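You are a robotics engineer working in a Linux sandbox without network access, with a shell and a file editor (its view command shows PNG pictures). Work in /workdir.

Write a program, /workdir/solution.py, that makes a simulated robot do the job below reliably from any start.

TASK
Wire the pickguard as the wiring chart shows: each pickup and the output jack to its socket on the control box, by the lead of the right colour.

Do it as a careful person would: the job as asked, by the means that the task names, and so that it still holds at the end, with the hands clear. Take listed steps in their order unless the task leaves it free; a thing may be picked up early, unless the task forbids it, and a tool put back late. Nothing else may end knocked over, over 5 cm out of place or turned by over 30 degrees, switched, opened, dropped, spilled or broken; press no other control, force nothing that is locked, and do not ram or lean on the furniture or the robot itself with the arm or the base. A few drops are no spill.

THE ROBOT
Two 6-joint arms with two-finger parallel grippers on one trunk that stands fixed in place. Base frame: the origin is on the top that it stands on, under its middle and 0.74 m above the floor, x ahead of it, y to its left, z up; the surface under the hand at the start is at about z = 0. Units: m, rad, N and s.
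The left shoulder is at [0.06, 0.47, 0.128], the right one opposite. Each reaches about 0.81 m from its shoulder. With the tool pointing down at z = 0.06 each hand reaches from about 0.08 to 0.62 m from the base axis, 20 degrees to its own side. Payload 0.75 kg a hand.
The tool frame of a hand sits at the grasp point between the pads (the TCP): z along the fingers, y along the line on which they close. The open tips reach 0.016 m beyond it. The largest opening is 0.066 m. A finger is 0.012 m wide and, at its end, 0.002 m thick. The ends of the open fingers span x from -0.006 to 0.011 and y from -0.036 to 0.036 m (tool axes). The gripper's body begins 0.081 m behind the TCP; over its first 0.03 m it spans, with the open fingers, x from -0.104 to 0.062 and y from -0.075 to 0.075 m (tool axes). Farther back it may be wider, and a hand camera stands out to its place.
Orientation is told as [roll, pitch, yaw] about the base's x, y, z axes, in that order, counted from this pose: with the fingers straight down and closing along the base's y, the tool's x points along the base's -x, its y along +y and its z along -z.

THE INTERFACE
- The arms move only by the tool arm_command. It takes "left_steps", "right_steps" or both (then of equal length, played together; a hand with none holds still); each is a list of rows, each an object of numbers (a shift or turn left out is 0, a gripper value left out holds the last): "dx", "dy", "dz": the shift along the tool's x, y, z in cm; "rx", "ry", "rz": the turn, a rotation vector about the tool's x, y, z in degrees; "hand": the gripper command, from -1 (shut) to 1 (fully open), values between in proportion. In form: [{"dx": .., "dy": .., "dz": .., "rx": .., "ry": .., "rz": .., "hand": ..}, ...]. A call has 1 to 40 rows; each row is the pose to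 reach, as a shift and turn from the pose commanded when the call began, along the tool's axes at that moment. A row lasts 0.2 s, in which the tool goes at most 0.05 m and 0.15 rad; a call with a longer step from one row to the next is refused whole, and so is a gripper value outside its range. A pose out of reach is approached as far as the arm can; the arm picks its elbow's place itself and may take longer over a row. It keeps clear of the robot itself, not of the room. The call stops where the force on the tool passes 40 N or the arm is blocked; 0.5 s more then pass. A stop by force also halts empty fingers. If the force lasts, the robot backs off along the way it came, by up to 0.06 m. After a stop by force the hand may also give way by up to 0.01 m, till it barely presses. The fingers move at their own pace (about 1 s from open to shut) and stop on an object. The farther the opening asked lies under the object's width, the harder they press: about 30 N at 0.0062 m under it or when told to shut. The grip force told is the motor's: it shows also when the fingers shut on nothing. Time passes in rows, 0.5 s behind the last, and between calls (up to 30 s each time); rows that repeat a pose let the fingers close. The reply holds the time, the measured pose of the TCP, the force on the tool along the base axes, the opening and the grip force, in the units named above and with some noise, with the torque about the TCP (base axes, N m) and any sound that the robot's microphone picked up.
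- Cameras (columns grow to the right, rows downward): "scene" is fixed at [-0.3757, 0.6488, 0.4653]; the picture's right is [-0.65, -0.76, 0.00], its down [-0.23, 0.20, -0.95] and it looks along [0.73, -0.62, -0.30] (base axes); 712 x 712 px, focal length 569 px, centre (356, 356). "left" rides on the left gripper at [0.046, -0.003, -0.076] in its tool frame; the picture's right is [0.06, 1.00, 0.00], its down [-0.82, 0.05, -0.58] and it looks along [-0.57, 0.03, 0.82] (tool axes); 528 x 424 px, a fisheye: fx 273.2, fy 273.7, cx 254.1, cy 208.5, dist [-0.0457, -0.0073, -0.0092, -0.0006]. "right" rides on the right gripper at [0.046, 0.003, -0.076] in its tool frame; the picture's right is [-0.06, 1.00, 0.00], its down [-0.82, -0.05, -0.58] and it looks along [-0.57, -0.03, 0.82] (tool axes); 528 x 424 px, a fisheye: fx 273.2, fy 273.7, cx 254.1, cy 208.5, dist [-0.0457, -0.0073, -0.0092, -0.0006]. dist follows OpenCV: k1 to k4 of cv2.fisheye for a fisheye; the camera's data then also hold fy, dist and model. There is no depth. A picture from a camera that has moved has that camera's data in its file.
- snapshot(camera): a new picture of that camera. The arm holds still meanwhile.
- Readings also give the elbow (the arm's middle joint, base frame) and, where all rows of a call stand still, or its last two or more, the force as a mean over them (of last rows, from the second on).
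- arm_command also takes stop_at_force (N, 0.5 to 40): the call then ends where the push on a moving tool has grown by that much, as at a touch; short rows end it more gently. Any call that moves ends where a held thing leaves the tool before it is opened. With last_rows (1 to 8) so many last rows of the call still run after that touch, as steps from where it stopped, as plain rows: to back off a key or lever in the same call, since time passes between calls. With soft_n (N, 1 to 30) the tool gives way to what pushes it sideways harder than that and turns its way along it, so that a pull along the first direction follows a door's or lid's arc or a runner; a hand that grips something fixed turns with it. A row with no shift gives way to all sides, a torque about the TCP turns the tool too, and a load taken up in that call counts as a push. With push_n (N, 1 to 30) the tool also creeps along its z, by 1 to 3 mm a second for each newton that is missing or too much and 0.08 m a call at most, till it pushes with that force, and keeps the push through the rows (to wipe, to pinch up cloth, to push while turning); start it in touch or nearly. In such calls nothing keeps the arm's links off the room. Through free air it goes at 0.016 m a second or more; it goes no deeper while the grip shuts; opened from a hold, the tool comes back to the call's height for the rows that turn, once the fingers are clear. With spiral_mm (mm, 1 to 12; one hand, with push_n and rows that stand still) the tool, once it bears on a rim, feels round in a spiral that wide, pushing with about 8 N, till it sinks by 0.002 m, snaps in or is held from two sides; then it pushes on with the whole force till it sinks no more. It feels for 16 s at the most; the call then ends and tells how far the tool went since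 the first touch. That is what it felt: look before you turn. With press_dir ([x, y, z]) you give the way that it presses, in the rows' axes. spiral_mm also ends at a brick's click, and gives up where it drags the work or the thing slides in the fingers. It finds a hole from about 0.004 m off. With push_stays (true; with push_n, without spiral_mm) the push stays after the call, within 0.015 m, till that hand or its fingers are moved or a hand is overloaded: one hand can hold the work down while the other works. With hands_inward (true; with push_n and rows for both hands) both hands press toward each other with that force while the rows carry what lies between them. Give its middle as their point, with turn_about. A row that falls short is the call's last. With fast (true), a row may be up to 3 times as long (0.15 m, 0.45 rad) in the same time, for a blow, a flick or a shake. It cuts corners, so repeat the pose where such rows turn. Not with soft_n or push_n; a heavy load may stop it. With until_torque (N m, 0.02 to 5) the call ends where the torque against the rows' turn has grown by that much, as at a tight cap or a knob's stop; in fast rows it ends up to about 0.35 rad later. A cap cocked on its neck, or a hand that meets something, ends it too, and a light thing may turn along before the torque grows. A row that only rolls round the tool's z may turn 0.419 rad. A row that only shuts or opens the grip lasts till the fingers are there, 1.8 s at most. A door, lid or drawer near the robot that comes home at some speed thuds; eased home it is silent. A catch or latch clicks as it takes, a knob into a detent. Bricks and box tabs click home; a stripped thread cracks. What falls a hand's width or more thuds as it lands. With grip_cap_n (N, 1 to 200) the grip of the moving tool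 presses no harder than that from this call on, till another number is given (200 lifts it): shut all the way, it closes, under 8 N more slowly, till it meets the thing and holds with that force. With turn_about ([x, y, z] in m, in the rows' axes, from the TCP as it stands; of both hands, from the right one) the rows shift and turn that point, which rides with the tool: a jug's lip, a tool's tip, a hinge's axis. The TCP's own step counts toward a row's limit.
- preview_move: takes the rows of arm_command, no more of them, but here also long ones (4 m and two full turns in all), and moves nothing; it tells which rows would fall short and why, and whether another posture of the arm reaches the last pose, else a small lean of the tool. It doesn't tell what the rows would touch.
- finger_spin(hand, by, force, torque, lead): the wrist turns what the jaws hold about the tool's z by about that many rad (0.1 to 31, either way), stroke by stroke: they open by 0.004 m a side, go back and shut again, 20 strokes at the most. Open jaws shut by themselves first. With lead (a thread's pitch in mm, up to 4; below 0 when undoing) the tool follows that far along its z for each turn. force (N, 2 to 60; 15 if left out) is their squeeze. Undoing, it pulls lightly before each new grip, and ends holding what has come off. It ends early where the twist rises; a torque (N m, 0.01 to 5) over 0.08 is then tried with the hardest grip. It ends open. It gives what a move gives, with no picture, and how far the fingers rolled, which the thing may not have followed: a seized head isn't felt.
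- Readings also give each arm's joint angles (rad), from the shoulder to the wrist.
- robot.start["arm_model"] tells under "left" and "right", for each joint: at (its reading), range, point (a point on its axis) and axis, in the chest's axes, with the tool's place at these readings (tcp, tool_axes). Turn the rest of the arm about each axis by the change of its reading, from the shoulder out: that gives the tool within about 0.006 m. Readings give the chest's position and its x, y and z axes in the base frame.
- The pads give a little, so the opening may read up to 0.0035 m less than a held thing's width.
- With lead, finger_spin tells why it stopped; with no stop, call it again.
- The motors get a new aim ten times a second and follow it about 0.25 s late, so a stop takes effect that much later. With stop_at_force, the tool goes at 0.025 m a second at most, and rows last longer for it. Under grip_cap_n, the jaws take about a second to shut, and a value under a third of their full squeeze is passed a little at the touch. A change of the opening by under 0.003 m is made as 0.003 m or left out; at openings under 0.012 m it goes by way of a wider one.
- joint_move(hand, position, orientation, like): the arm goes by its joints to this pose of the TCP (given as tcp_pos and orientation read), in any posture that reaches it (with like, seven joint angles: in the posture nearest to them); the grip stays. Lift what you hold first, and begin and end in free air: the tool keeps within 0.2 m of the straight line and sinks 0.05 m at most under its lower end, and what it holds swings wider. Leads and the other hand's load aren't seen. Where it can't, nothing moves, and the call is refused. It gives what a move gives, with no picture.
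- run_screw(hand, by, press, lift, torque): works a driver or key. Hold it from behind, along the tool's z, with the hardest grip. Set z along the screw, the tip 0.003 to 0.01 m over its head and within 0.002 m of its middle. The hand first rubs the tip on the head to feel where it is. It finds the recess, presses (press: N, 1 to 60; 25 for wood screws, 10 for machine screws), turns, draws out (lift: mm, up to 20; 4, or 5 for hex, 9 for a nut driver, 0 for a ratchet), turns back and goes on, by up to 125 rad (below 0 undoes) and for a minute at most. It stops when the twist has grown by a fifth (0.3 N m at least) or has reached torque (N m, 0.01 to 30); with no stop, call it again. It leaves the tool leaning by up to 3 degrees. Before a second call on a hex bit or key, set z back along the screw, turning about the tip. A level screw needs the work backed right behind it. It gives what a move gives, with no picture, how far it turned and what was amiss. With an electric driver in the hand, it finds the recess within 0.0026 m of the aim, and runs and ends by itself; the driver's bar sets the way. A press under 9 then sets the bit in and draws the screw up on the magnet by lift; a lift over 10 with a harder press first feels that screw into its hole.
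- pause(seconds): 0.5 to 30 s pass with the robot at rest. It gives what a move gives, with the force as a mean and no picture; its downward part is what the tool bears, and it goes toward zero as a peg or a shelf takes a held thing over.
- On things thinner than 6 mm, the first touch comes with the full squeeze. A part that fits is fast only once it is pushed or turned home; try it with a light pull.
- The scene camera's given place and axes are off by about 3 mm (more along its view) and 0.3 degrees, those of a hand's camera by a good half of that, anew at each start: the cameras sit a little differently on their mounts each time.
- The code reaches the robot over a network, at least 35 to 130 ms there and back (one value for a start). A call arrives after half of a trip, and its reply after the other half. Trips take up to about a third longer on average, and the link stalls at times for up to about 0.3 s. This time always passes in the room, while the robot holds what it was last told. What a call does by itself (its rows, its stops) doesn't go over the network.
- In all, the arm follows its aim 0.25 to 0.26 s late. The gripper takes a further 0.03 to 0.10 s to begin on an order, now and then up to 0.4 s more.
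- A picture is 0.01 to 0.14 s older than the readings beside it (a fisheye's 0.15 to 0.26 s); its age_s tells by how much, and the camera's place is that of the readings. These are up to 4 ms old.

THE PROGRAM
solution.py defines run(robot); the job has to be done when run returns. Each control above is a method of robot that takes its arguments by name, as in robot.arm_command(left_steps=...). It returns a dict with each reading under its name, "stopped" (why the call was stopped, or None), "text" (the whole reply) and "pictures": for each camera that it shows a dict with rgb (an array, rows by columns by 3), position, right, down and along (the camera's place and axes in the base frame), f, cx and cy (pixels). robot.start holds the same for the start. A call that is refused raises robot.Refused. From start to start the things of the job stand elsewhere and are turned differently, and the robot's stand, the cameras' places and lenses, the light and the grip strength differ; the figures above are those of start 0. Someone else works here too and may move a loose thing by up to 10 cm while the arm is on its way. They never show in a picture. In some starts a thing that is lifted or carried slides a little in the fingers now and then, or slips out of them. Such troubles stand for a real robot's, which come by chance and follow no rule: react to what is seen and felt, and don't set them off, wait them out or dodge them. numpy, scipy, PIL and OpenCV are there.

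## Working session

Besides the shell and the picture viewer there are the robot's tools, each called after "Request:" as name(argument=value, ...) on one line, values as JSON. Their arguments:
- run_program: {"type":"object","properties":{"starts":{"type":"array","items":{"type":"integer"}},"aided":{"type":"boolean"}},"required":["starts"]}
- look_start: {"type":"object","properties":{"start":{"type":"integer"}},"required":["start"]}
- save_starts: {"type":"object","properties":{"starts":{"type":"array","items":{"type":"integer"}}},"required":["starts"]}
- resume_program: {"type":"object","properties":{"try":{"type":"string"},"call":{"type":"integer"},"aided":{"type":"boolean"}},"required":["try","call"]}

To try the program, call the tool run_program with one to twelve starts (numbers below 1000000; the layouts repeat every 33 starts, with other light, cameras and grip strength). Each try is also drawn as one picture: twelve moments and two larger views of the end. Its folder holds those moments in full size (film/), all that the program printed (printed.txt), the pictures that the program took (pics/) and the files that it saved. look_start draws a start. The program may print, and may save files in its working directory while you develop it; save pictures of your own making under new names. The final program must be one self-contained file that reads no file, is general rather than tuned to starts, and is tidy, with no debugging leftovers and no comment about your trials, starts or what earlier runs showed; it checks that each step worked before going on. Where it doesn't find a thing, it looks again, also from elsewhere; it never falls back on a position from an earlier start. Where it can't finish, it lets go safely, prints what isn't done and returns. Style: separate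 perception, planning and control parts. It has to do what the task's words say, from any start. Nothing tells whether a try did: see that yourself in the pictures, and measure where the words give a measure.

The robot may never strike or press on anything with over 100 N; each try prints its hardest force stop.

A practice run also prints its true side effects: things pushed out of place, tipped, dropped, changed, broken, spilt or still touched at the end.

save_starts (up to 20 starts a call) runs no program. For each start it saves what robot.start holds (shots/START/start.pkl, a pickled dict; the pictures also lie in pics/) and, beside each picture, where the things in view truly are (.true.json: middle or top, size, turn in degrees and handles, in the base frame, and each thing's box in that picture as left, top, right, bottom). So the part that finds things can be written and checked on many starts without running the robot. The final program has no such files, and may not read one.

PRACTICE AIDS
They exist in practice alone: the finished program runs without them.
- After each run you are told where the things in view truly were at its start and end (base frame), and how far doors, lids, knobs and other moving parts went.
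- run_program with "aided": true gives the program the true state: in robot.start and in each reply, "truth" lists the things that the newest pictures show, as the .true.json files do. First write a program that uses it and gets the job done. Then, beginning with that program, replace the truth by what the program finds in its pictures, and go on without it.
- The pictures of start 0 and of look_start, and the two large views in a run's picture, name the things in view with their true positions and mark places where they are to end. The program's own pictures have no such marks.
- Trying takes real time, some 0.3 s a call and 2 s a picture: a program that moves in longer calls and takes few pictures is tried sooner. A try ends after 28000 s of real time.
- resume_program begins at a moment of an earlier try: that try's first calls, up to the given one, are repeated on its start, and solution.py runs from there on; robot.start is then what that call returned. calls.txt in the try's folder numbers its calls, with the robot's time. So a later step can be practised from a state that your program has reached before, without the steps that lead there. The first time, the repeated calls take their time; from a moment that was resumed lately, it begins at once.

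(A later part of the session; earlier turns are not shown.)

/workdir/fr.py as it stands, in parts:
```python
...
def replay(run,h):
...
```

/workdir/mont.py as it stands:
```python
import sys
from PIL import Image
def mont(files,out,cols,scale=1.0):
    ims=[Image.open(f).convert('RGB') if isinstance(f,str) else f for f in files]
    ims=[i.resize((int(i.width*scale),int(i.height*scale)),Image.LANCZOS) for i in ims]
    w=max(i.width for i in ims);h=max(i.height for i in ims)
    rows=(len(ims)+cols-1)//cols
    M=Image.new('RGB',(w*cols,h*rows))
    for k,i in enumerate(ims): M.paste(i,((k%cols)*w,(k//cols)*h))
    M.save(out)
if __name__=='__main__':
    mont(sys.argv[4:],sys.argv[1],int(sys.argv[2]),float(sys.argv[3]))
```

```bash
cd /workdir; cat > kp.py <<'E'
from fr import *
from scipy.optimize import least_squares
o=replay('008_start0','right')
idx=[i for i,x in enumerate(o) if 0.364<x['p'][0] and x['n']==1 and x['p'][2]<0.06]
o=[o[i] for i in idx if i<52]
print(len(o))
def sk(r): return np.array([[0,-r[2],r[1]],[r[2],0,-r[0]],[-r[1],r[0],0]])
def res(x):
    kp=x[:6];l0=x[6:12];back=x[12]; out=[]
    for s in o:
        J=s['J']; r=s['R']@np.array([-0.025,0,0.012]); G=np.vstack([np.eye(3),sk(r)])
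        Gw=np.eye(6); Gw[3:,:3]=sk(-back*s['R'][:,2]); Jw=J.T@Gw
        tau=kp*(s['lag']-l0)
        # f = tau + J^T G Fc ; read = G Fc - Jw^-1 f
        Wi=np.linalg.inv(Jw); A=G-Wi@J.T@G; b=np.r_[s['F'],s['T']]+Wi@tau
        w=1/np.array([1.5,1.5,1.5,.08,.08,.03]); Fc=np.linalg.lstsq(np.vstack([A*w[:,None],np.eye(3)/30]),np.r_[b*w,0,0,0],rcond=None)[0]
        out.append((A@Fc-b)*w); s['Fc']=Fc; s['f']=tau+J.T@G@Fc
    return np.concatenate(out+[[(back-0.2)/0.01],l0/0.03,(kp[1:5]-[145,130,50,58])/[20,20,30,15]])
s=least_squares(res,np.r_[80,150,150,50,50,8,np.zeros(6),0.2],x_scale=np.r_[np.ones(6)*10,np.ones(6)*0.001,0.01])
print(s.x[:6],s.x[6:12]*1000,s.x[12],np.std(s.fun)); res(s.x)
for x in o[::2]: print(x['lag']*1000,x['F'],x['Fc'],x['f'])
A=np.array([x['lag'] for x in o]);T=np.array([x['J'].T@np.r_[x['F'],x['T']] for x in o])
print([np.polyfit(A[:,j],T[:,j],1)[0].round(1) for j in (0,5)])
E
python3 kp.py
```

```text
29
[ 67.1 135.3 124.8  53.4  -9.9   6.1] [ -0.8 -15.    1.4  -0.5  -0.8  -2.6] 0.20000000238371682 1.193879362127508
[ -3.6   7.9 -17.4   0.2   0.4  -1.7] [-7.5 -7.6 -0.6] [-0.9 -1.3 -0. ] [-0.3  3.2 -1.8  0.   0.3  0. ]
[  1.1 -29.   11.9  -0.1 -20.4   1.4] [ 9.6  9.8 -2. ] [ 1.6  1.7 -0. ] [ 0.1 -2.1  0.6  0.  -0.3 -0. ]
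[-5.2  1.9 -8.4  0.2 -7.3 -6.9] [-7.6 -7.9 -1.3] [-0.5 -0.9 -0. ] [-0.4  2.4 -0.9  0.   0.3 -0. ]
[ -6.6   0.4  -6.    0.4 -11.1  -8.3] [-8.5 -8.  -1.3] [-0.4 -0.8 -0. ] [-0.5  2.2 -0.6 -0.   0.3 -0. ]
[ -7.8  -0.   -4.8   0.6 -11.9  -9.6] [-8.9 -9.3 -1. ] [-0.6 -0.6  0. ] [-0.5  2.1 -0.5  0.1  0.3 -0. ]
[-14.   -0.3  -9.9  -6.2 -10.5  -2.8] [-12.6  -9.2   0. ] [-1.9  0.7  0.1] [ 0.1  2.  -1.2  0.1  0.3 -0. ]
[-20.1   0.6 -13.3  -7.1 -16.9  -7.9] [-13.9 -11.1   0. ] [-1.9  1.2  0.1] [-0.2  2.1 -1.7  0.1  0.3 -0.1]
[-28.2   0.6 -16.  -12.9 -13.2  -7. ] [-15.6 -11.5   0.8] [-3.4  2.   0.3] [ 0.1  2.  -2.   0.1  0.3 -0.1]
[-35.2  -2.3 -13.  -13.7 -22.3 -11. ] [-18.6 -12.5   0.8] [-2.9  2.6  0.2] [-0.3  1.6 -1.9  0.1  0.2 -0.1]
[-43.1  -0.  -17.2 -15.6 -25.3 -15. ] [-20.2 -14.5   0.6] [-2.8  3.1  0.3] [-0.7  1.9 -2.5  0.   0.2 -0.2]
[-36.9   0.4  -5.8 -13.4 -11.2   1.2] [-10.1  -3.9  -0.1] [-0.7  3.2  0.2] [-1.   1.8 -1.5 -0.2 -0.3 -0.1]
[-38.7   5.1 -10.8 -13.3  -9.8  -4.6] [-13.6  -7.9   0.5] [-3.4  1.8  0.2] [-0.7  2.7 -1.3  0.   0.3 -0.1]
[-44.5   2.9 -12.1 -13.1 -19.2 -10.4] [-17.7 -11.5   1.4] [-3.1  2.3  0.3] [-0.9  2.3 -1.6  0.1  0.3 -0.1]
[-50.1  -0.2 -12.8 -16.9 -25.5 -16. ] [-19.9 -13.4   1.2] [-3.3  3.2  0.3] [-0.9  1.8 -1.9  0.   0.2 -0.2]
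[-24.2 -30.6  21.6 -17.8 -10.5  24.9] [10.7 17.9 -3.1] [-2.3  3.9  0.3] [ 0.7 -2.4  2.  -0.1 -0.2  0.1]
[np.float64(-71.8), np.float64(-6.3)]
```

```bash
cd /workdir; cat > kp2.py <<'E'
from fr import *
np.set_printoptions(precision=2)
o=replay('008_start0','right')
idx=[i for i,x in enumerate(o) if 0.364<x['p'][0] and x['n']==1 and x['p'][2]<0.06]
o=[o[i] for i in idx if i<52]
A=np.array([x['lag'] for x in o])
for back in (0,0.1,0.2):
    T=np.array([x['J'].T@np.r_[x['F'],x['T']+np.cross(-back*x['R'][:,2],x['F'])] for x in o])
    c=[np.polyfit(A[:,j],T[:,j],1) for j in range(6)]
    print(back,-np.array(c)[:,0],np.array([np.std(T[:,j]-np.polyval(c[j],A[:,j])) for j in range(6)]))
for x,t in list(zip(o,T))[::2]: print(x['lag']*1000,-t,x['T'])
E
python3 kp2.py
```

```text
0 [ 71.85 -27.47 314.1   60.58 129.34   6.27] [0.34 0.33 1.1  0.11 1.9  0.03]
0.1 [ 69.51  71.88 196.1   30.43  66.08   6.2 ] [0.34 0.56 0.7  0.07 0.88 0.03]
0.2 [ 67.17 171.24  78.09   0.28   2.82   6.13] [0.34 1.1  0.34 0.05 0.18 0.03]
[ -3.57   7.86 -17.43   0.15   0.4   -1.66] [-0.22  1.35 -1.05 -0.02  0.29 -0.02] [ 0.22 -0.19 -0.03]
[  1.14 -29.    11.89  -0.07 -20.4    1.42] [ 0.31 -2.87  0.71  0.01 -0.27  0.01] [-0.2   0.17  0.02]
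[-5.23  1.91 -8.39  0.23 -7.27 -6.9 ] [-0.17  1.03 -1.28  0.01  0.27 -0.01] [ 0.19 -0.19 -0.02]
[ -6.56   0.38  -5.97   0.41 -11.14  -8.27] [-0.48  1.15 -1.3   0.01  0.3   0.04] [ 0.22 -0.2   0.03]
[ -7.81  -0.03  -4.81   0.59 -11.87  -9.56] [-0.12  1.43 -1.34  0.07  0.28 -0.02] [ 0.15 -0.25 -0.03]
[-14.    -0.3   -9.92  -6.24 -10.46  -2.78] [-1.48  2.16 -1.33  0.04  0.26 -0.01] [ 0.15 -0.21 -0.02]
[-20.12   0.56 -13.31  -7.07 -16.91  -7.93] [-1.3   2.43 -1.56  0.06  0.25 -0.05] [ 0.12 -0.23 -0.06]
[-28.18   0.56 -15.99 -12.9  -13.2   -7.01] [-1.81  3.04 -1.41  0.06  0.3  -0.03] [ 0.16 -0.26 -0.05]
[-35.16  -2.29 -12.96 -13.73 -22.35 -11.02] [-2.57  3.3  -1.71  0.04  0.23 -0.07] [ 0.12 -0.2  -0.08]
[-43.08  -0.   -17.24 -15.57 -25.33 -14.96] [-2.51  3.45 -2.05 -0.01  0.17 -0.09] [ 0.1  -0.12 -0.1 ]
[-36.94   0.44  -5.83 -13.41 -11.16   1.17] [-2.4   0.91 -1.2  -0.17 -0.27  0.01] [-0.07  0.32  0.03]
[-38.74   5.08 -10.83 -13.25  -9.77  -4.64] [-2.28  2.48 -0.91  0.03  0.31  0.02] [ 0.21 -0.23  0.  ]
[-44.46   2.87 -12.13 -13.1  -19.23 -10.37] [-2.49  3.56 -1.16  0.06  0.28 -0.05] [ 0.14 -0.25 -0.07]
[-50.13  -0.18 -12.78 -16.95 -25.5  -16.04] [-2.68  3.77 -1.47  0.01  0.25 -0.04] [ 0.16 -0.19 -0.06]
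[-24.23 -30.64  21.57 -17.82 -10.55  24.93] [-2.24 -4.24  0.97 -0.1  -0.15  0.16] [0.01 0.21 0.17]
```

```bash
cd /workdir && ls && cat src/a_geom.py && cat src/c_arm.py
```

```text
ba.pkl
ba.py
ba2.pkl
ba2.py
chk.py
dev.py
dv.py
exp1.py
exp2.py
explore_lib.py
fr.py
kfit.py
kin.py
kp.py
kp2.py
lay.py
mont.py
mos.py
pics
runs
shots
solution.py
src
start0
v
import numpy as np
import cv2
from scipy import ndimage
from scipy.interpolate import CubicSpline
from scipy.spatial.transform import Rotation

# ============================================================================
# Geometry
# ============================================================================

TOOL_DOWN = np.diag([-1.0, 1.0, -1.0])
UP = np.array([0.0, 0.0, 1.0])
MOVING_JOINTS = [0, 1, 3, 4, 5, 6]


def turn(rotvec):
    """Rotation matrix of a rotation vector."""
    return cv2.Rodrigues(np.asarray(rotvec, float))[0]


def rotvec(matrix):
    return Rotation.from_matrix(matrix).as_rotvec()


def nearest_rotation(matrix):
    u, _, vt = np.linalg.svd(matrix)
    return u @ vt


def tool_axes(angles):
    """Tool axes (columns) for [roll, pitch, yaw]."""
    return Rotation.from_euler("xyz", angles).as_matrix() @ TOOL_DOWN


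def wrap(angle):
    return (angle + np.pi) % (2 * np.pi) - np.pi


def heading(yaw):
    return np.array([np.cos(yaw), np.sin(yaw), 0.0])


def unit(vector):
    return vector / (np.linalg.norm(vector, axis=-1, keepdims=True) + 1e-12)


class Chain:
    """Kinematics of one arm."""

    def __init__(self, start, side):
        model = start["arm_model"][side]
        chest = np.array(start["chest position"])
        self.rest = np.array(model["at"])[MOVING_JOINTS]
        self.limits = np.array(model["range"])[MOVING_JOINTS]
        self.points = np.array(model["point"])[MOVING_JOINTS] + chest
        self.axes = unit(np.array(model["axis"])[MOVING_JOINTS])
        self.tcp = np.array(model["tcp"]) + chest
        self.tool = nearest_rotation(np.array(model["tool_axes"]).T)

    def forward(self, q):
        """Tool position, tool axes and Jacobian at the joint angles q."""
        rot, shift = np.eye(3), np.zeros(3)
        axes, points = np.empty((6, 3)), np.empty((6, 3))
        for i in range(6):
            axes[i], points[i] = rot @ self.axes[i], rot @ self.points[i] + shift
            rot = rot @ turn(self.axes[i] * (q[i] - self.rest[i]))
            shift = points[i] - rot @ self.points[i]
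        position = rot @ self.tcp + shift
        return position, rot @ self.tool, np.vstack([np.cross(axes, position - points).T, axes.T])

    def inverse(self, position, axes, seed):
        """Joint angles near seed that give the pose, or None."""
        q = np.array(seed, float)
        for _ in range(40):
            here, rot, jac = self.forward(q)
            error = np.r_[position - here, rotvec(axes @ rot.T)]
            if np.abs(error).max() < 1e-5:
                return q
            step = np.linalg.solve(jac.T @ jac + 1e-6 * np.eye(6), jac.T @ error)
            q += step * min(1.0, 0.3 / np.abs(step).max())
        return None


# ============================================================================
# Control
# ============================================================================

FULL_OPENING = 0.066
DEAD_BAND = np.array([3.2, 12.0, 8.0, 3.0, 4.5, 3.0]) * 1e-3   # joint lag that friction holds, rad
JOINT_TOLERANCE = np.array([1.2, 1.2, 1.5, 2.0, 2.0, 4.0]) * 1e-3


class Unreachable(Exception):
    """The arm has no posture for a pose on the way."""


class Arm:
    """One arm, moved in true poses: joint offsets and joint friction are made up for."""

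    def __init__(self, robot, side):
        self.robot, self.side = robot, side
        self.chain = Chain(robot.start, side)
        self.offset = np.zeros(6)
        self.read(robot.start)
        self.aim = self.q.copy()

    def read(self, reply):
        self.reply = reply
        self.read_position = np.array(reply[self.side + "_tcp_pos"])
        self.read_axes = tool_axes(reply[self.side + "_orientation"])
        self.width = reply[self.side + "_gripper_width"]
        self.force = np.array(reply[self.side + "_force"])
        q = np.array(reply[self.side + "_joint angles"])[MOVING_JOINTS]
        position, _, jac = self.chain.forward(q)
        gain = jac[:3].T @ np.linalg.inv(jac[:3] @ jac[:3].T + 0.02 * np.eye(3))
        self.q = q + gain @ (self.read_position - position)

    def pose(self):
        return self.chain.forward(self.q + self.offset)[:2]

    def angles(self):
        """True roll, pitch and yaw; the yaw counts whole turns of the wrist."""
        angles = Rotation.from_matrix(self.pose()[1] @ TOOL_DOWN).as_euler("xyz")
        wound = self.yaw_of(self.q)
        angles[2] = wound + wrap(angles[2] - wound)
        return angles

    def yaw_of(self, q):
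        return np.sign(self.chain.axes[0, 2]) * (q[0] - q[5])

    def joints_for(self, position, angles, seed):
        q = self.chain.inverse(position, tool_axes(angles), seed + self.offset)
        if q is None:
            raise Unreachable
        q = q - self.offset
        margin = np.array([0.07, 0.07, 0.07, 0.07, 0.07, 0.07])
        if np.any(q < self.chain.limits[:, 0] + margin) or np.any(q > self.chain.limits[:, 1] - margin):
            raise Unreachable
        return q

    def path(self, stations, step, swing=0.13):
        """Joint angles along straight lines through (position, angles) stations."""
        position, angles, q, path = self.pose()[0], self.angles(), self.q, []
        for to_position, to_angles in stations:
            shift, rotation = np.subtract(to_position, position), np.subtract(to_angles, angles)
            count = int(np.ceil(max(np.linalg.norm(shift) / step, np.linalg.norm(rotation) / swing, 0.01)))
            for part in np.arange(1, count + 1) / count:
                q = self.joints_for(position + part * shift, angles + part * rotation, q)
                path.append(q)
            position, angles = np.array(to_position, float), np.array(to_angles, float)
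        return path

    def aims_along(self, path):
        """Aims that lead each joint by its dead band in the direction in which it has to go."""
        q, lead, aims = self.q.copy(), self.aim - self.q, []
        for target in path:
            moves = np.abs(target - q) > JOINT_TOLERANCE * 0.6
            lead = np.where(moves, np.sign(target - q) * DEAD_BAND, lead)
            q = np.where(moves, target, q)
            aims.append(q + lead)
        return aims

    def within_row_limits(self, aims):
        """The aims, with more put between them where a step would be too long for a row."""
        last, spaced = self.aim, []
        for aim in aims:
            (a, a_axes, _), (b, b_axes, _) = self.chain.forward(last), self.chain.forward(aim)
            count = 1 + int(max(np.linalg.norm(b - a) / 0.046, np.linalg.norm(rotvec(a_axes.T @ b_axes)) / 0.143))
            spaced += [last + (aim - last) * k / count for k in range(1, count + 1)]
            last = aim
        return spaced

    def send(self, aims, opening=None, **options):
        """Play joint aims as rows of arm_command."""
        aims = self.within_row_limits(aims)
        for first in range(0, len(aims), 18):
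            position, axes, _ = self.chain.forward(self.aim)
            rows = []
            for aim in aims[first:first + 18]:
                to_position, to_axes, _ = self.chain.forward(aim)
                values = np.r_[axes.T @ (to_position - position) * 100, np.degrees(rotvec(axes.T @ to_axes))]
                rows.append(dict(zip(("dx", "dy", "dz", "rx", "ry", "rz"), map(float, values))))
                if opening is not None:
                    rows[-1]["hand"] = float(np.clip(2 * opening / FULL_OPENING - 1, -1, 1))
            self.read(self.robot.arm_command(**{self.side + "_steps": rows}, **options))
            self.aim = aim.copy()
            if self.reply["stopped"]:
                self.aim = self.q.copy()
                break
        return self.reply

    def play(self, path, opening=None):
        """Follow a joint path in free air, and note where in their dead bands the joints end."""
        before = path[max(len(path) - 2, 0)] if len(path) > 1 else self.q
        aims = self.aims_along(path)
        self.send(aims, opening)
        lead = np.clip(self.aim - self.q, -DEAD_BAND, DEAD_BAND)
        moved = np.abs(self.q - before) > 0.004
        self.aim = self.q + np.where(moved, np.sign(self.q - before) * DEAD_BAND, lead)

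    def move(self, *stations, opening=None, step=0.035, tolerance=0.004):
        self.play(self.path(stations, step), opening)
        self.settle(*stations[-1], tolerance)

    def settle(self, position, angles, tolerance):
        for _ in range(5):
            here, axes = self.pose()
            if (np.linalg.norm(here - position) < tolerance
                    and np.linalg.norm(rotvec(axes @ tool_axes(angles).T)) < 12 * tolerance):
                return True
            self.play([self.joints_for(position, angles, self.q)])
        return False

    def grip(self, opening):
        return self.send([self.aim], opening)
```

```bash
cd /workdir && cat dev.py && cat exp1.py && cat exp2.py && cat dv.py && cat kin.py && ls runs runs/*
```

```text
# ---- development logging
import pickle as _pk, time as _tm
class Spy:
    def __init__(s, robot):
        s._r = robot; s.start = robot.start; s.Refused = robot.Refused; s.log = [('start', {}, robot.start)]; s.out = open('trace.txt', 'w'); s.n = 0
    def __getattr__(s, name):
        f = getattr(s._r, name)
        def call(**k):
            r = f(**k); s.n += 1; s.log.append((name, k, r)); return r
        return call
    def note(s, *a):
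        print('[%d]' % s.n, *a, file=s.out); s.out.flush()
    def save(s):
        _pk.dump(s.log, open('log.pkl', 'wb'))
np.set_printoptions(precision=2, suppress=True, linewidth=200)
def run(robot):
    robot=Spy(robot)
    try: exp(robot)
    finally: robot.save()
def exp(robot):
    a=Arm(robot,'right'); a.offset=np.array([27.7,0.01,-4.12,-50.86,-6.91,-8.81])/1000
    def mv(p,ang,**k):
        n=robot.n; a.move((np.array(p),np.array(ang)),**k)
        robot.note('mv',np.array(p)*1000,'err',(a.pose()[0]-p)*1000,(a.angles()-ang)*1000,'calls',robot.n-n,'F',a.force,a.width,a.reply['stopped'])
    def snap(c='right'):
        r=robot.snapshot(camera=c); robot.note('snap',c,[(t['centre'],t['yaw'],t['tilt']) for t in r['truth'] if t['name']=='blue plug'])
    yaw=np.radians(63); c=np.array([0.245,-0.151,0])-0.0015*heading(yaw)
    mv(c+UP*0.06,(0,0,yaw),opening=0.03)
    mv(c+UP*0.03,(0,0,yaw),tolerance=0.001)
    mv(c+UP*0.018,(0,0,yaw),tolerance=0.0008)
    a.grip(0)
    mv(c+UP*0.08,(0,0,yaw))
    by=0.0104; s=np.array([0.4021,-0.1648,0.0404])+0.060*heading(by+np.pi/2)
    for d,z in [(0.06,0.04),(0.045,0.0),(0.035,0)]:
        mv(s-d*heading(by)+UP*(0.012+z),(0,0,by),tolerance=0.001)
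    snap()
    path=[a.joints_for(s-d*heading(by)+UP*0.012,(0,0,by),a.q) for d in np.arange(0.033,-0.015,-0.002)]
    for i,aim in enumerate(a.aims_along(path)):
        r=a.send([aim])
        robot.note(33-2*i,'pos',(a.pose()[0]-s)*1000,'ang',a.angles()*1000,'lag',(a.aim-a.q)*1000,'F',a.force,r['right_ft_torque'],r['stopped'],[l for l in r['text'].split('\n') if not l.startswith(('left','right','chest','time'))],[k for k in r if not k.startswith(('left','right','chest','time'))][1:-2])
        if i%4==3: snap()
        if a.force[0]<-32: break
    mv(s-0.013*heading(by)+UP*0.012,(0,0,by),tolerance=0.01)
    a.grip(0.022); snap()
    mv(s-0.014*heading(by)+UP*0.06,(0,0,by)); snap(); a.grip(0.066)
    mv(np.array([0.3,-0.13,0.13]),(0,0.3,by)); snap(); snap('scene')
def run(robot):
    robot=Spy(robot)
    try: exp(robot)
    finally: robot.save()
def exp(robot):
    rng=np.random.default_rng(1)
    for side,pts in [('right',[(0.2,-0.42,0.06,2.5),(0.37,-0.36,0.08,0),(0.2,-0.25,0.05,1.5),(0.37,-0.17,0.08,0),(0.2,-0.05,0.05,1.5),(0.37,0,0.08,0),(0.25,-0.35,0.25,0)]),('left',[(0.3,0.15,0.07,-2.5),(0.37,0.0,0.08,0),(0.2,0.05,0.06,-1.5),(0.3,0.3,0.2,0)])]:
        a=Arm(robot,side)
        for x,y,z,yaw in pts:
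            p=np.array([x,y,z]); ang=np.array([0,0,yaw])
            def raw(path): a.send(path)
            raw(a.path([(np.r_[a.pose()[0][:2],max(0.12,a.pose()[0][2])],a.angles()),(np.r_[p[:2],max(z,0.12)],ang),(p,ang)],0.035))
            q0=a.aim.copy()
            for k in range(4):
                sg=rng.choice([-1,1],6)
                for amp in (1,-1):
                    raw([q0+amp*sg*np.array([8,22,16,14,14,10])*1e-3])
                    if k>1: raw([a.aim+amp*sg*0.003]); raw([a.aim])
            if (x,y) in [(0.2,-0.42),(0.37,-0.17),(0.2,-0.05),(0.2,0.05)] and 0: pass
        if side=='right':
            for p in [(0.2,-0.35),(0.3,-0.29),(0.15,-0.15)]:
                a.grip(0)
                a.send(a.path([(np.r_[a.pose()[0][:2],0.08],a.angles()),(np.r_[p,0.08],(0,0,0)),(np.r_[p,0.03],(0,0,0))],0.035))
                for z in np.arange(0.026,0.0,-0.003):
                    a.send([a.joints_for(np.r_[p,z],(0,0,0),a.q)])
                    robot.note('press',z,a.pose()[0]*1000,a.force)
                    if a.force[2]>14: break
                q0=a.aim.copy()
                for j in (0,3,5,4):
                    for d in (1,2,1,0,-1,-2,-1,0):
                        q=q0.copy(); q[j]+=d*0.008; a.send([q])
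                a.send(a.path([(np.r_[p,0.08],(0,0,0))],0.035))
            a.send(a.path([(np.r_[0.25,-0.4,0.2],(0,0,0))],0.035))
# dev vision helpers
from PIL import Image,ImageDraw
import glob,numpy as np,cv2,json,pickle
from scipy.spatial.transform import Rotation as Rot
from scipy.optimize import least_squares
np.set_printoptions(precision=4,suppress=True,linewidth=200)
K=[-0.0457,-0.0073,-0.0092,-0.0006]
def load(f):
    c=json.load(open(f.replace('.png','.json'))); c['rgb']=np.array(Image.open(f).convert('RGB')); return c
def pose(c):
    R=np.array([c['right'],c['down'],c['along']]).T; u,_,v=np.linalg.svd(R); return np.array(c['position']),u@v
def projc(X,k=K,f=(273.2,273.7,254.1,208.5)):
    r=np.hypot(X[...,0],X[...,1])+1e-12; th=np.arctan2(r,X[...,2])
    td=th*(1+k[0]*th**2+k[1]*th**4+k[2]*th**6+k[3]*th**8)
    return np.stack([f[0]*td*X[...,0]/r+f[2],f[1]*td*X[...,1]/r+f[3]],-1)
def proj(p,R,P): return projc((P-p)@R)
def rays(uv):
    m=(np.array(uv,float)-[254.1,208.5])/[273.2,273.7]; td=np.hypot(m[...,0],m[...,1])+1e-12; th=td.copy()
    for _ in range(12): th=td/(1+K[0]*th**2+K[1]*th**4+K[2]*th**6+K[3]*th**8)
    return np.concatenate([m/td[...,None]*np.sin(th)[...,None],np.cos(th)[...,None]],-1)
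def blobs(rgb):
    g=rgb.min(2).astype(np.float32); out=[]
    # dark dots in white
    v=rgb.astype(np.float32).mean(2)
    cl=cv2.morphologyEx(v,cv2.MORPH_CLOSE,np.ones((13,13)))
    clm=cv2.morphologyEx(g,cv2.MORPH_CLOSE,np.ones((13,13)))
    d=(cl-v); m=((d>55)&(clm>170)).astype(np.uint8)
    n,l,st,ce=cv2.connectedComponentsWithStats(m)
    dots=[]
    for i in range(1,n):
        x,y,w,h,a=st[i]
        if a<2 or a>110 or max(w,h)>13 or a<0.55*w*h or x<3 or y<3: continue
        W=np.clip(d[y-2:y+h+2,x-2:x+w+2]-15,0,None); yy,xx=np.mgrid[y-2:y-2+W.shape[0],x-2:x-2+W.shape[1]]
        dots.append(((W*xx).sum()/W.sum(),(W*yy).sum()/W.sum()))
    rings=[]
    G=cv2.resize(g,None,fx=4,fy=4,interpolation=cv2.INTER_CUBIC)
    cs,hi=cv2.findContours((G>105).astype(np.uint8),cv2.RETR_CCOMP,cv2.CHAIN_APPROX_NONE)
    for c,h in zip(cs,hi[0]):
        if h[3]!=-1 or h[2]==-1 or len(c)<60 or len(c)>700: continue
        e=cv2.fitEllipse(c); A=np.pi*e[1][0]*e[1][1]/4
        if abs(cv2.contourArea(c)/A-1)>0.025: continue
        rings.append(((e[0][0]+0.5)/4-0.5,(e[0][1]+0.5)/4-0.5))
    return np.array(dots).reshape(-1,2),np.array(rings).reshape(-1,2)
import numpy as np
from scipy.spatial.transform import Rotation as Rot
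R0=np.diag([-1.,1,-1])
def oR(o): return Rot.from_euler('xyz',o).as_matrix()@R0
IDX=[0,1,3,4,5,6]
class Kin:
    def __init__(s,start,h):
        m=start['arm_model'][h]; c=np.array([0,0,0.128])
        s.at=np.array(m['at'])[IDX]; s.pt=np.array(m['point'])[IDX]+c; a=np.array(m['axis'])[IDX]; s.ax=a/np.linalg.norm(a,axis=1)[:,None]
        s.tcp=np.array(m['tcp'])+c; u,_,v=np.linalg.svd(np.array(m['tool_axes']).T); s.R=u@v
    def fk(s,q,full=False):
        R=np.eye(3);t=np.zeros(3);A=[];P=[]
        for i in range(6):
            A.append(R@s.ax[i]);P.append(R@s.pt[i]+t)
            r=Rot.from_rotvec(s.ax[i]*(q[i]-s.at[i])).as_matrix()
            t=t+R@(s.pt[i]-r@s.pt[i]);R=R@r
        p=R@s.tcp+t
        if full:
            A=np.array(A);P=np.array(P)
            return p,R@s.R,np.vstack([np.cross(A,p-P).T,A.T]),A,P
        return p,R@s.R
    def ik(s,p,R,q):
        q=np.array(q,float)
        for _ in range(20):
            p0,Rm,J,_,_=s.fk(q,True); e=np.r_[p-p0,Rot.from_matrix(R@Rm.T).as_rotvec()]
            q=q+np.linalg.solve(J.T@J+1e-8*np.eye(6),J.T@e)
            if np.abs(e).max()<1e-7: break
        return q
runs:
002_start1
005_start0
006_start0
006_start3
006_start5
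007_start0
008_start0
009_start0
009_start4
010_start0
010_start10

runs/002_start1:
pics

runs/005_start0:
calls.txt
film
film.png
log.pkl
pics
printed.txt
solution.py

runs/006_start0:
calls.txt
film
film.png
log.pkl
pics
printed.txt
solution.py

runs/006_start3:
calls.txt
film
film.png
log.pkl
pics
printed.txt
solution.py

runs/006_start5:
calls.txt
film
film.png
log.pkl
pics
printed.txt
solution.py

runs/007_start0:
calls.txt
film
film.png
log.pkl
pics
printed.txt
solution.py
trace.txt

runs/008_start0:
calls.txt
film
film.png
log.pkl
pics
printed.txt
solution.py
trace.txt

runs/009_start0:
calls.txt
film
film.png
log.pkl
pics
printed.txt
solution.py
trace.txt

runs/009_start4:
calls.txt
film
film.png
log.pkl
pics
printed.txt
solution.py
trace.txt

runs/010_start0:
calls.txt
film
film.png
log.pkl
pics
printed.txt
solution.py
trace.txt

runs/010_start10:
calls.txt
film
film.png
log.pkl
pics
printed.txt
solution.py
trace.txt
```

```bash
cd /workdir && cat runs/008_start0/trace.txt | cut -c1-260; ls runs/008_start0/pics | head -30; python3 mont.py v/m.png 3 1 $(ls runs/008_start0/pics/*right.png | tail -9)
```

```text
[2] mv [ 244.32 -152.34   60.  ] err [0.91 2.34 2.06] [-5.1  -8.98 -4.26] calls 2 F [ 2.4  3.5 -5. ] 0.03 None
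[6] mv [ 244.32 -152.34   30.  ] err [0.69 0.34 0.46] [-1.67 -3.51 -9.88] calls 4 F [-4.1 -5.8  1.6] 0.03 None
[9] mv [ 244.32 -152.34   18.  ] err [ 0.14 -0.11 -0.27] [0.09 0.82 2.81] calls 3 F [ 5.   7.3 -4.5] 0.03 None
[11] mv [ 244.32 -152.34   80.  ] err [-1.21 -1.1  -0.12] [ 1.24 -2.98  3.21] calls 1 F [ 1.4  0.2 -6.3] 0.009 None
[17] mv [ 341.48 -105.43   92.4 ] err [-0.19  0.3   0.35] [ 0.97 -1.34 -0.68] calls 6 F [-3.6 -3.5  0.2] 0.009 None
[23] mv [ 356.48 -105.27   52.4 ] err [1.69 0.82 0.88] [ 5.76 -5.19  1.67] calls 6 F [ 2.7  4.  -4. ] 0.009 None
[27] mv [ 366.48 -105.17   52.4 ] err [-0.87  0.2  -0.38] [ 1.4  -1.49 -1.16] calls 4 F [ 9.4 10.5 -1.3] 0.009 None
[28] snap right [([0.37, -0.106, 0.039], -90.0, 90), ([0.296, -0.178, 0.006], -143.0, 90)]
[29] 33 pos [-32.59  -0.15  14.86] ang [ 3.78 -3.65  8.06] lag [-2.93 17.62 -7.38 -2.75  3.51 -5.18] F [-7.6 -7.9 -1.3] [0.19, -0.19, -0.02] None [] ['text']
[30] 31 pos [-31.37   0.58  15.81] ang [ 2.89 -2.86  9.09] lag [-5.12 17.89 -4.48 -2.77 -0.85 -6.34] F [-7.6 -8.8 -0.6] [0.21, -0.19, -0.04] None [] ['text']
[31] 29 pos [-28.92   0.37  15.43] ang [ 2.74 -2.81  7.95] lag [-4.11 16.93 -4.23 -2.72 -0.29 -6.48] F [-8.5 -8.  -1.3] [0.22, -0.2, 0.03] None [] ['text']
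[32] 27 pos [-26.98   0.05  15.22] ang [ 2.15 -2.53  8.61] lag [-3.82 17.23 -5.52 -2.54  0.07 -5.6 ] F [-7.6 -7.7 -1.8] [0.19, -0.18, -0.04] None [] ['text']
[33] snap right [([0.378, -0.106, 0.043], -90.0, 90), ([0.296, -0.179, 0.005], -144.0, 90)]
[34] 25 pos [-25.7    0.71  14.86] ang [ 1.05 -1.21  8.27] lag [-5.7  15.61 -4.04 -2.83 -1.47 -7.71] F [-8.9 -9.3 -1. ] [0.15, -0.25, -0.03] None [] ['text']
[35] 23 pos [-25.7    1.28  14.41] ang [-0.81  1.87 14.21] lag [-9.12 15.75 -5.9  -3.98 -3.2  -4.79] F [-10.1  -9.1  -0.8] [0.05, -0.18, 0.0] None [] ['text']
[36] 21 pos [-25.6    2.36  14.29] ang [ 3.1   5.52 18.41] lag [-11.31  17.38  -9.16  -9.62  -1.1   -0.87] F [-12.6  -9.2   0. ] [0.15, -0.21, -0.02] None [] ['text']
[37] 19 pos [-25.53   3.58  13.74] ang [ 1.16  9.   18.97] lag [-15.35  15.43  -7.79 -11.    -4.28  -3.92] F [-13.9 -10.5   0.2] [0.17, -0.2, -0.05] None [] ['text']
[38] snap right [([0.38, -0.103, 0.041], -90.0, 89), ([0.296, -0.179, 0.005], -144.0, 90)]
[39] 17 pos [-25.58   3.79  13.73] ang [-1.13 11.29 20.22] lag [-18.68  17.28 -11.07 -11.15  -6.1   -5.96] F [-13.9 -11.1   0. ] [0.12, -0.23, -0.06] None [] ['text']
[40] 15 pos [-25.53   5.36  13.3 ] ang [ 1.27 13.56 23.79] lag [-22.39  17.35 -12.72 -14.61  -4.29  -4.98] F [-14.  -10.5   0.4] [0.13, -0.27, -0.07] None [] ['text']
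[41] 13 pos [-25.42   6.38  12.57] ang [ 1.5  16.11 26.46] lag [-25.75  17.11 -14.96 -16.74  -3.38  -4.98] F [-15.6 -11.5   0.8] [0.16, -0.26, -0.05] None [] ['text']
[42] 11 pos [-25.32   6.84  12.35] ang [-0.55 18.21 26.83] lag [-29.14  18.04 -17.39 -16.91  -4.81  -7.97] F [-16.3  -9.8  -0.2] [0.12, -0.15, -0.09] None [] ['text']
[43] snap right [([0.38, -0.099, 0.04], -89.0, 89), ([0.296, -0.179, 0.005], -144.0, 90)]
[44] 9 pos [-25.13   8.32  12.04] ang [-4.11 22.94 29.79] lag [-33.35  14.1  -11.7  -17.99 -12.4   -8.94] F [-18.6 -12.5   0.8] [0.12, -0.2, -0.08] None [] ['text']
[45] 7 pos [-25.14   9.4   11.91] ang [-4.07 24.94 32.2 ] lag [-37.16  14.89 -13.58 -19.52 -12.66  -9.9 ] F [-20.5 -12.9   1. ] [0.06, -0.18, -0.11] None [] ['text']
[46] 5 pos [-25.16   9.64  11.92] ang [-6.9  27.73 32.47] lag [-40.38  16.3  -16.08 -19.65 -15.55 -12.84] F [-20.2 -14.5   0.6] [0.1, -0.12, -0.1] None [] ['text']
[47] 3 pos [-25.03  10.98  11.53] ang [-6.17 32.26 32.32] lag [-43.32  15.   -15.3  -23.64 -17.56 -14.76] F [-21.7 -13.4  -0.7] [0.1, -0.18, -0.12] None [] ['text']
[48] snap right [([0.38, -0.095, 0.039], -89.0, 88), ([0.296, -0.179, 0.005], -144.0, 90)]
[49] 1 pos [-14.5   12.35  15.58] ang [11.46  8.32 43.37] lag [-34.27  17.17  -4.55 -17.67  -1.61   3.34] F [-10.1  -3.9  -0.1] [-0.07, 0.32, 0.03] None [] ['text']
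[50] -1 pos [-11.67  12.64  16.33] ang [15.31  4.7  39.49] lag [-33.29  19.26  -5.63 -17.72   2.67   0.44] F [-12.1  -5.8  -0.5] [0.28, -0.19, 0.01] None [] ['text']
[51] -3 pos [-11.66  12.72  16.23] ang [12.5   7.47 39.62] lag [-36.24  21.    -9.06 -17.75   0.42  -2.44] F [-13.6  -7.9   0.5] [0.21, -0.23, 0.0] None [] ['text']
[52] -5 pos [-11.82  12.9   14.86] ang [ 6.1  13.86 40.05] lag [-39.5   17.87  -8.4  -17.91  -6.16  -5.3 ] F [-16.7  -9.1   1. ] [0.17, -0.24, -0.02] None [] ['text']
[53] snap right [([0.393, -0.093, 0.043], -88.0, 89), ([0.297, -0.181, 0.005], -155.0, 90)]
[54] -7 pos [-11.79  13.    14.69] ang [ 2.62 17.22 40.18] lag [-42.42  18.86 -10.81 -17.91  -9.58  -8.14] F [-17.7 -11.5   1.4] [0.14, -0.25, -0.07] None [] ['text']
[55] -9 pos [-11.44  14.09  13.52] ang [ 1.76 23.13 38.6 ] lag [-44.7   15.48  -9.04 -21.72 -12.67 -10.97] F [-19.9 -11.9   1.2] [0.11, -0.24, -0.09] None [] ['text']
[56] -11 pos [-11.42  14.28  13.31] ang [-1.61 26.47 38.82] lag [-47.69  16.27 -11.23 -21.78 -16.01 -13.78] F [-19.9 -13.4   1.2] [0.16, -0.19, -0.06] None [] ['text']
[57] -13 pos [-11.29  14.61  13.19] ang [-3.86 31.2  39.89] lag [-50.01  16.44 -12.07 -23.63 -20.27 -14.58] F [-21.6 -13.6   1.2] [0.05, -0.21, -0.11] None [] ['text']
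[58] snap right [([0.394, -0.092, 0.041], -89.0, 88), ([0.297, -0.181, 0.005], -155.0, 90)]
[64] mv [ 388.48 -104.94   52.4 ] err [-12.06  11.53  -1.36] [11.22 -1.43 31.85] calls 6 F [ 0.2  2.  -0.3] 0.009 stopped in row 1 (right hand): the arm was blocked; the commanded pose is now the measured one
[66] snap right [([0.38, -0.096, 0.031], -102.0, 90), ([0.299, -0.181, 0.005], -155.0, 90)]
[68] mv [ 387.48 -104.95  100.4 ] err [-0.36  2.69  1.  ] [-1.79 -4.54 -1.4 ] calls 2 F [ 2.4  1.2 -3.9] 0.022 None
[69] snap right [([0.38, -0.096, 0.031], -102.0, 90), ([0.299, -0.181, 0.005], -155.0, 90)]
[71] mv [ 300. -130.  130.] err [ 0.82 -2.83  0.25] [ 6.05 -3.89  6.98] calls 1 F [ 7.9  8.6 -0.6] 0.0658 None
[72] snap right [([0.38, -0.096, 0.031], -102.0, 90), ([0.299, -0.181, 0.005], -155.0, 90)]
[73] snap scene [([0.38, -0.096, 0.031], -102.0, 90), ([0.299, -0.181, 0.005], -155.0, 90)]
000_left.json
000_left.png
000_right.json
000_right.png
000_scene.json
000_scene.png
032_right.json
032_right.png
038_right.json
038_right.png
044_right.json
044_right.png
050_right.json
050_right.png
055_right.json
055_right.png
061_right.json
061_right.png
067_right.json
067_right.png
076_right.json
076_right.png
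079_right.json
079_right.png
083_right.json
083_right.png
084_scene.json
084_scene.png
```

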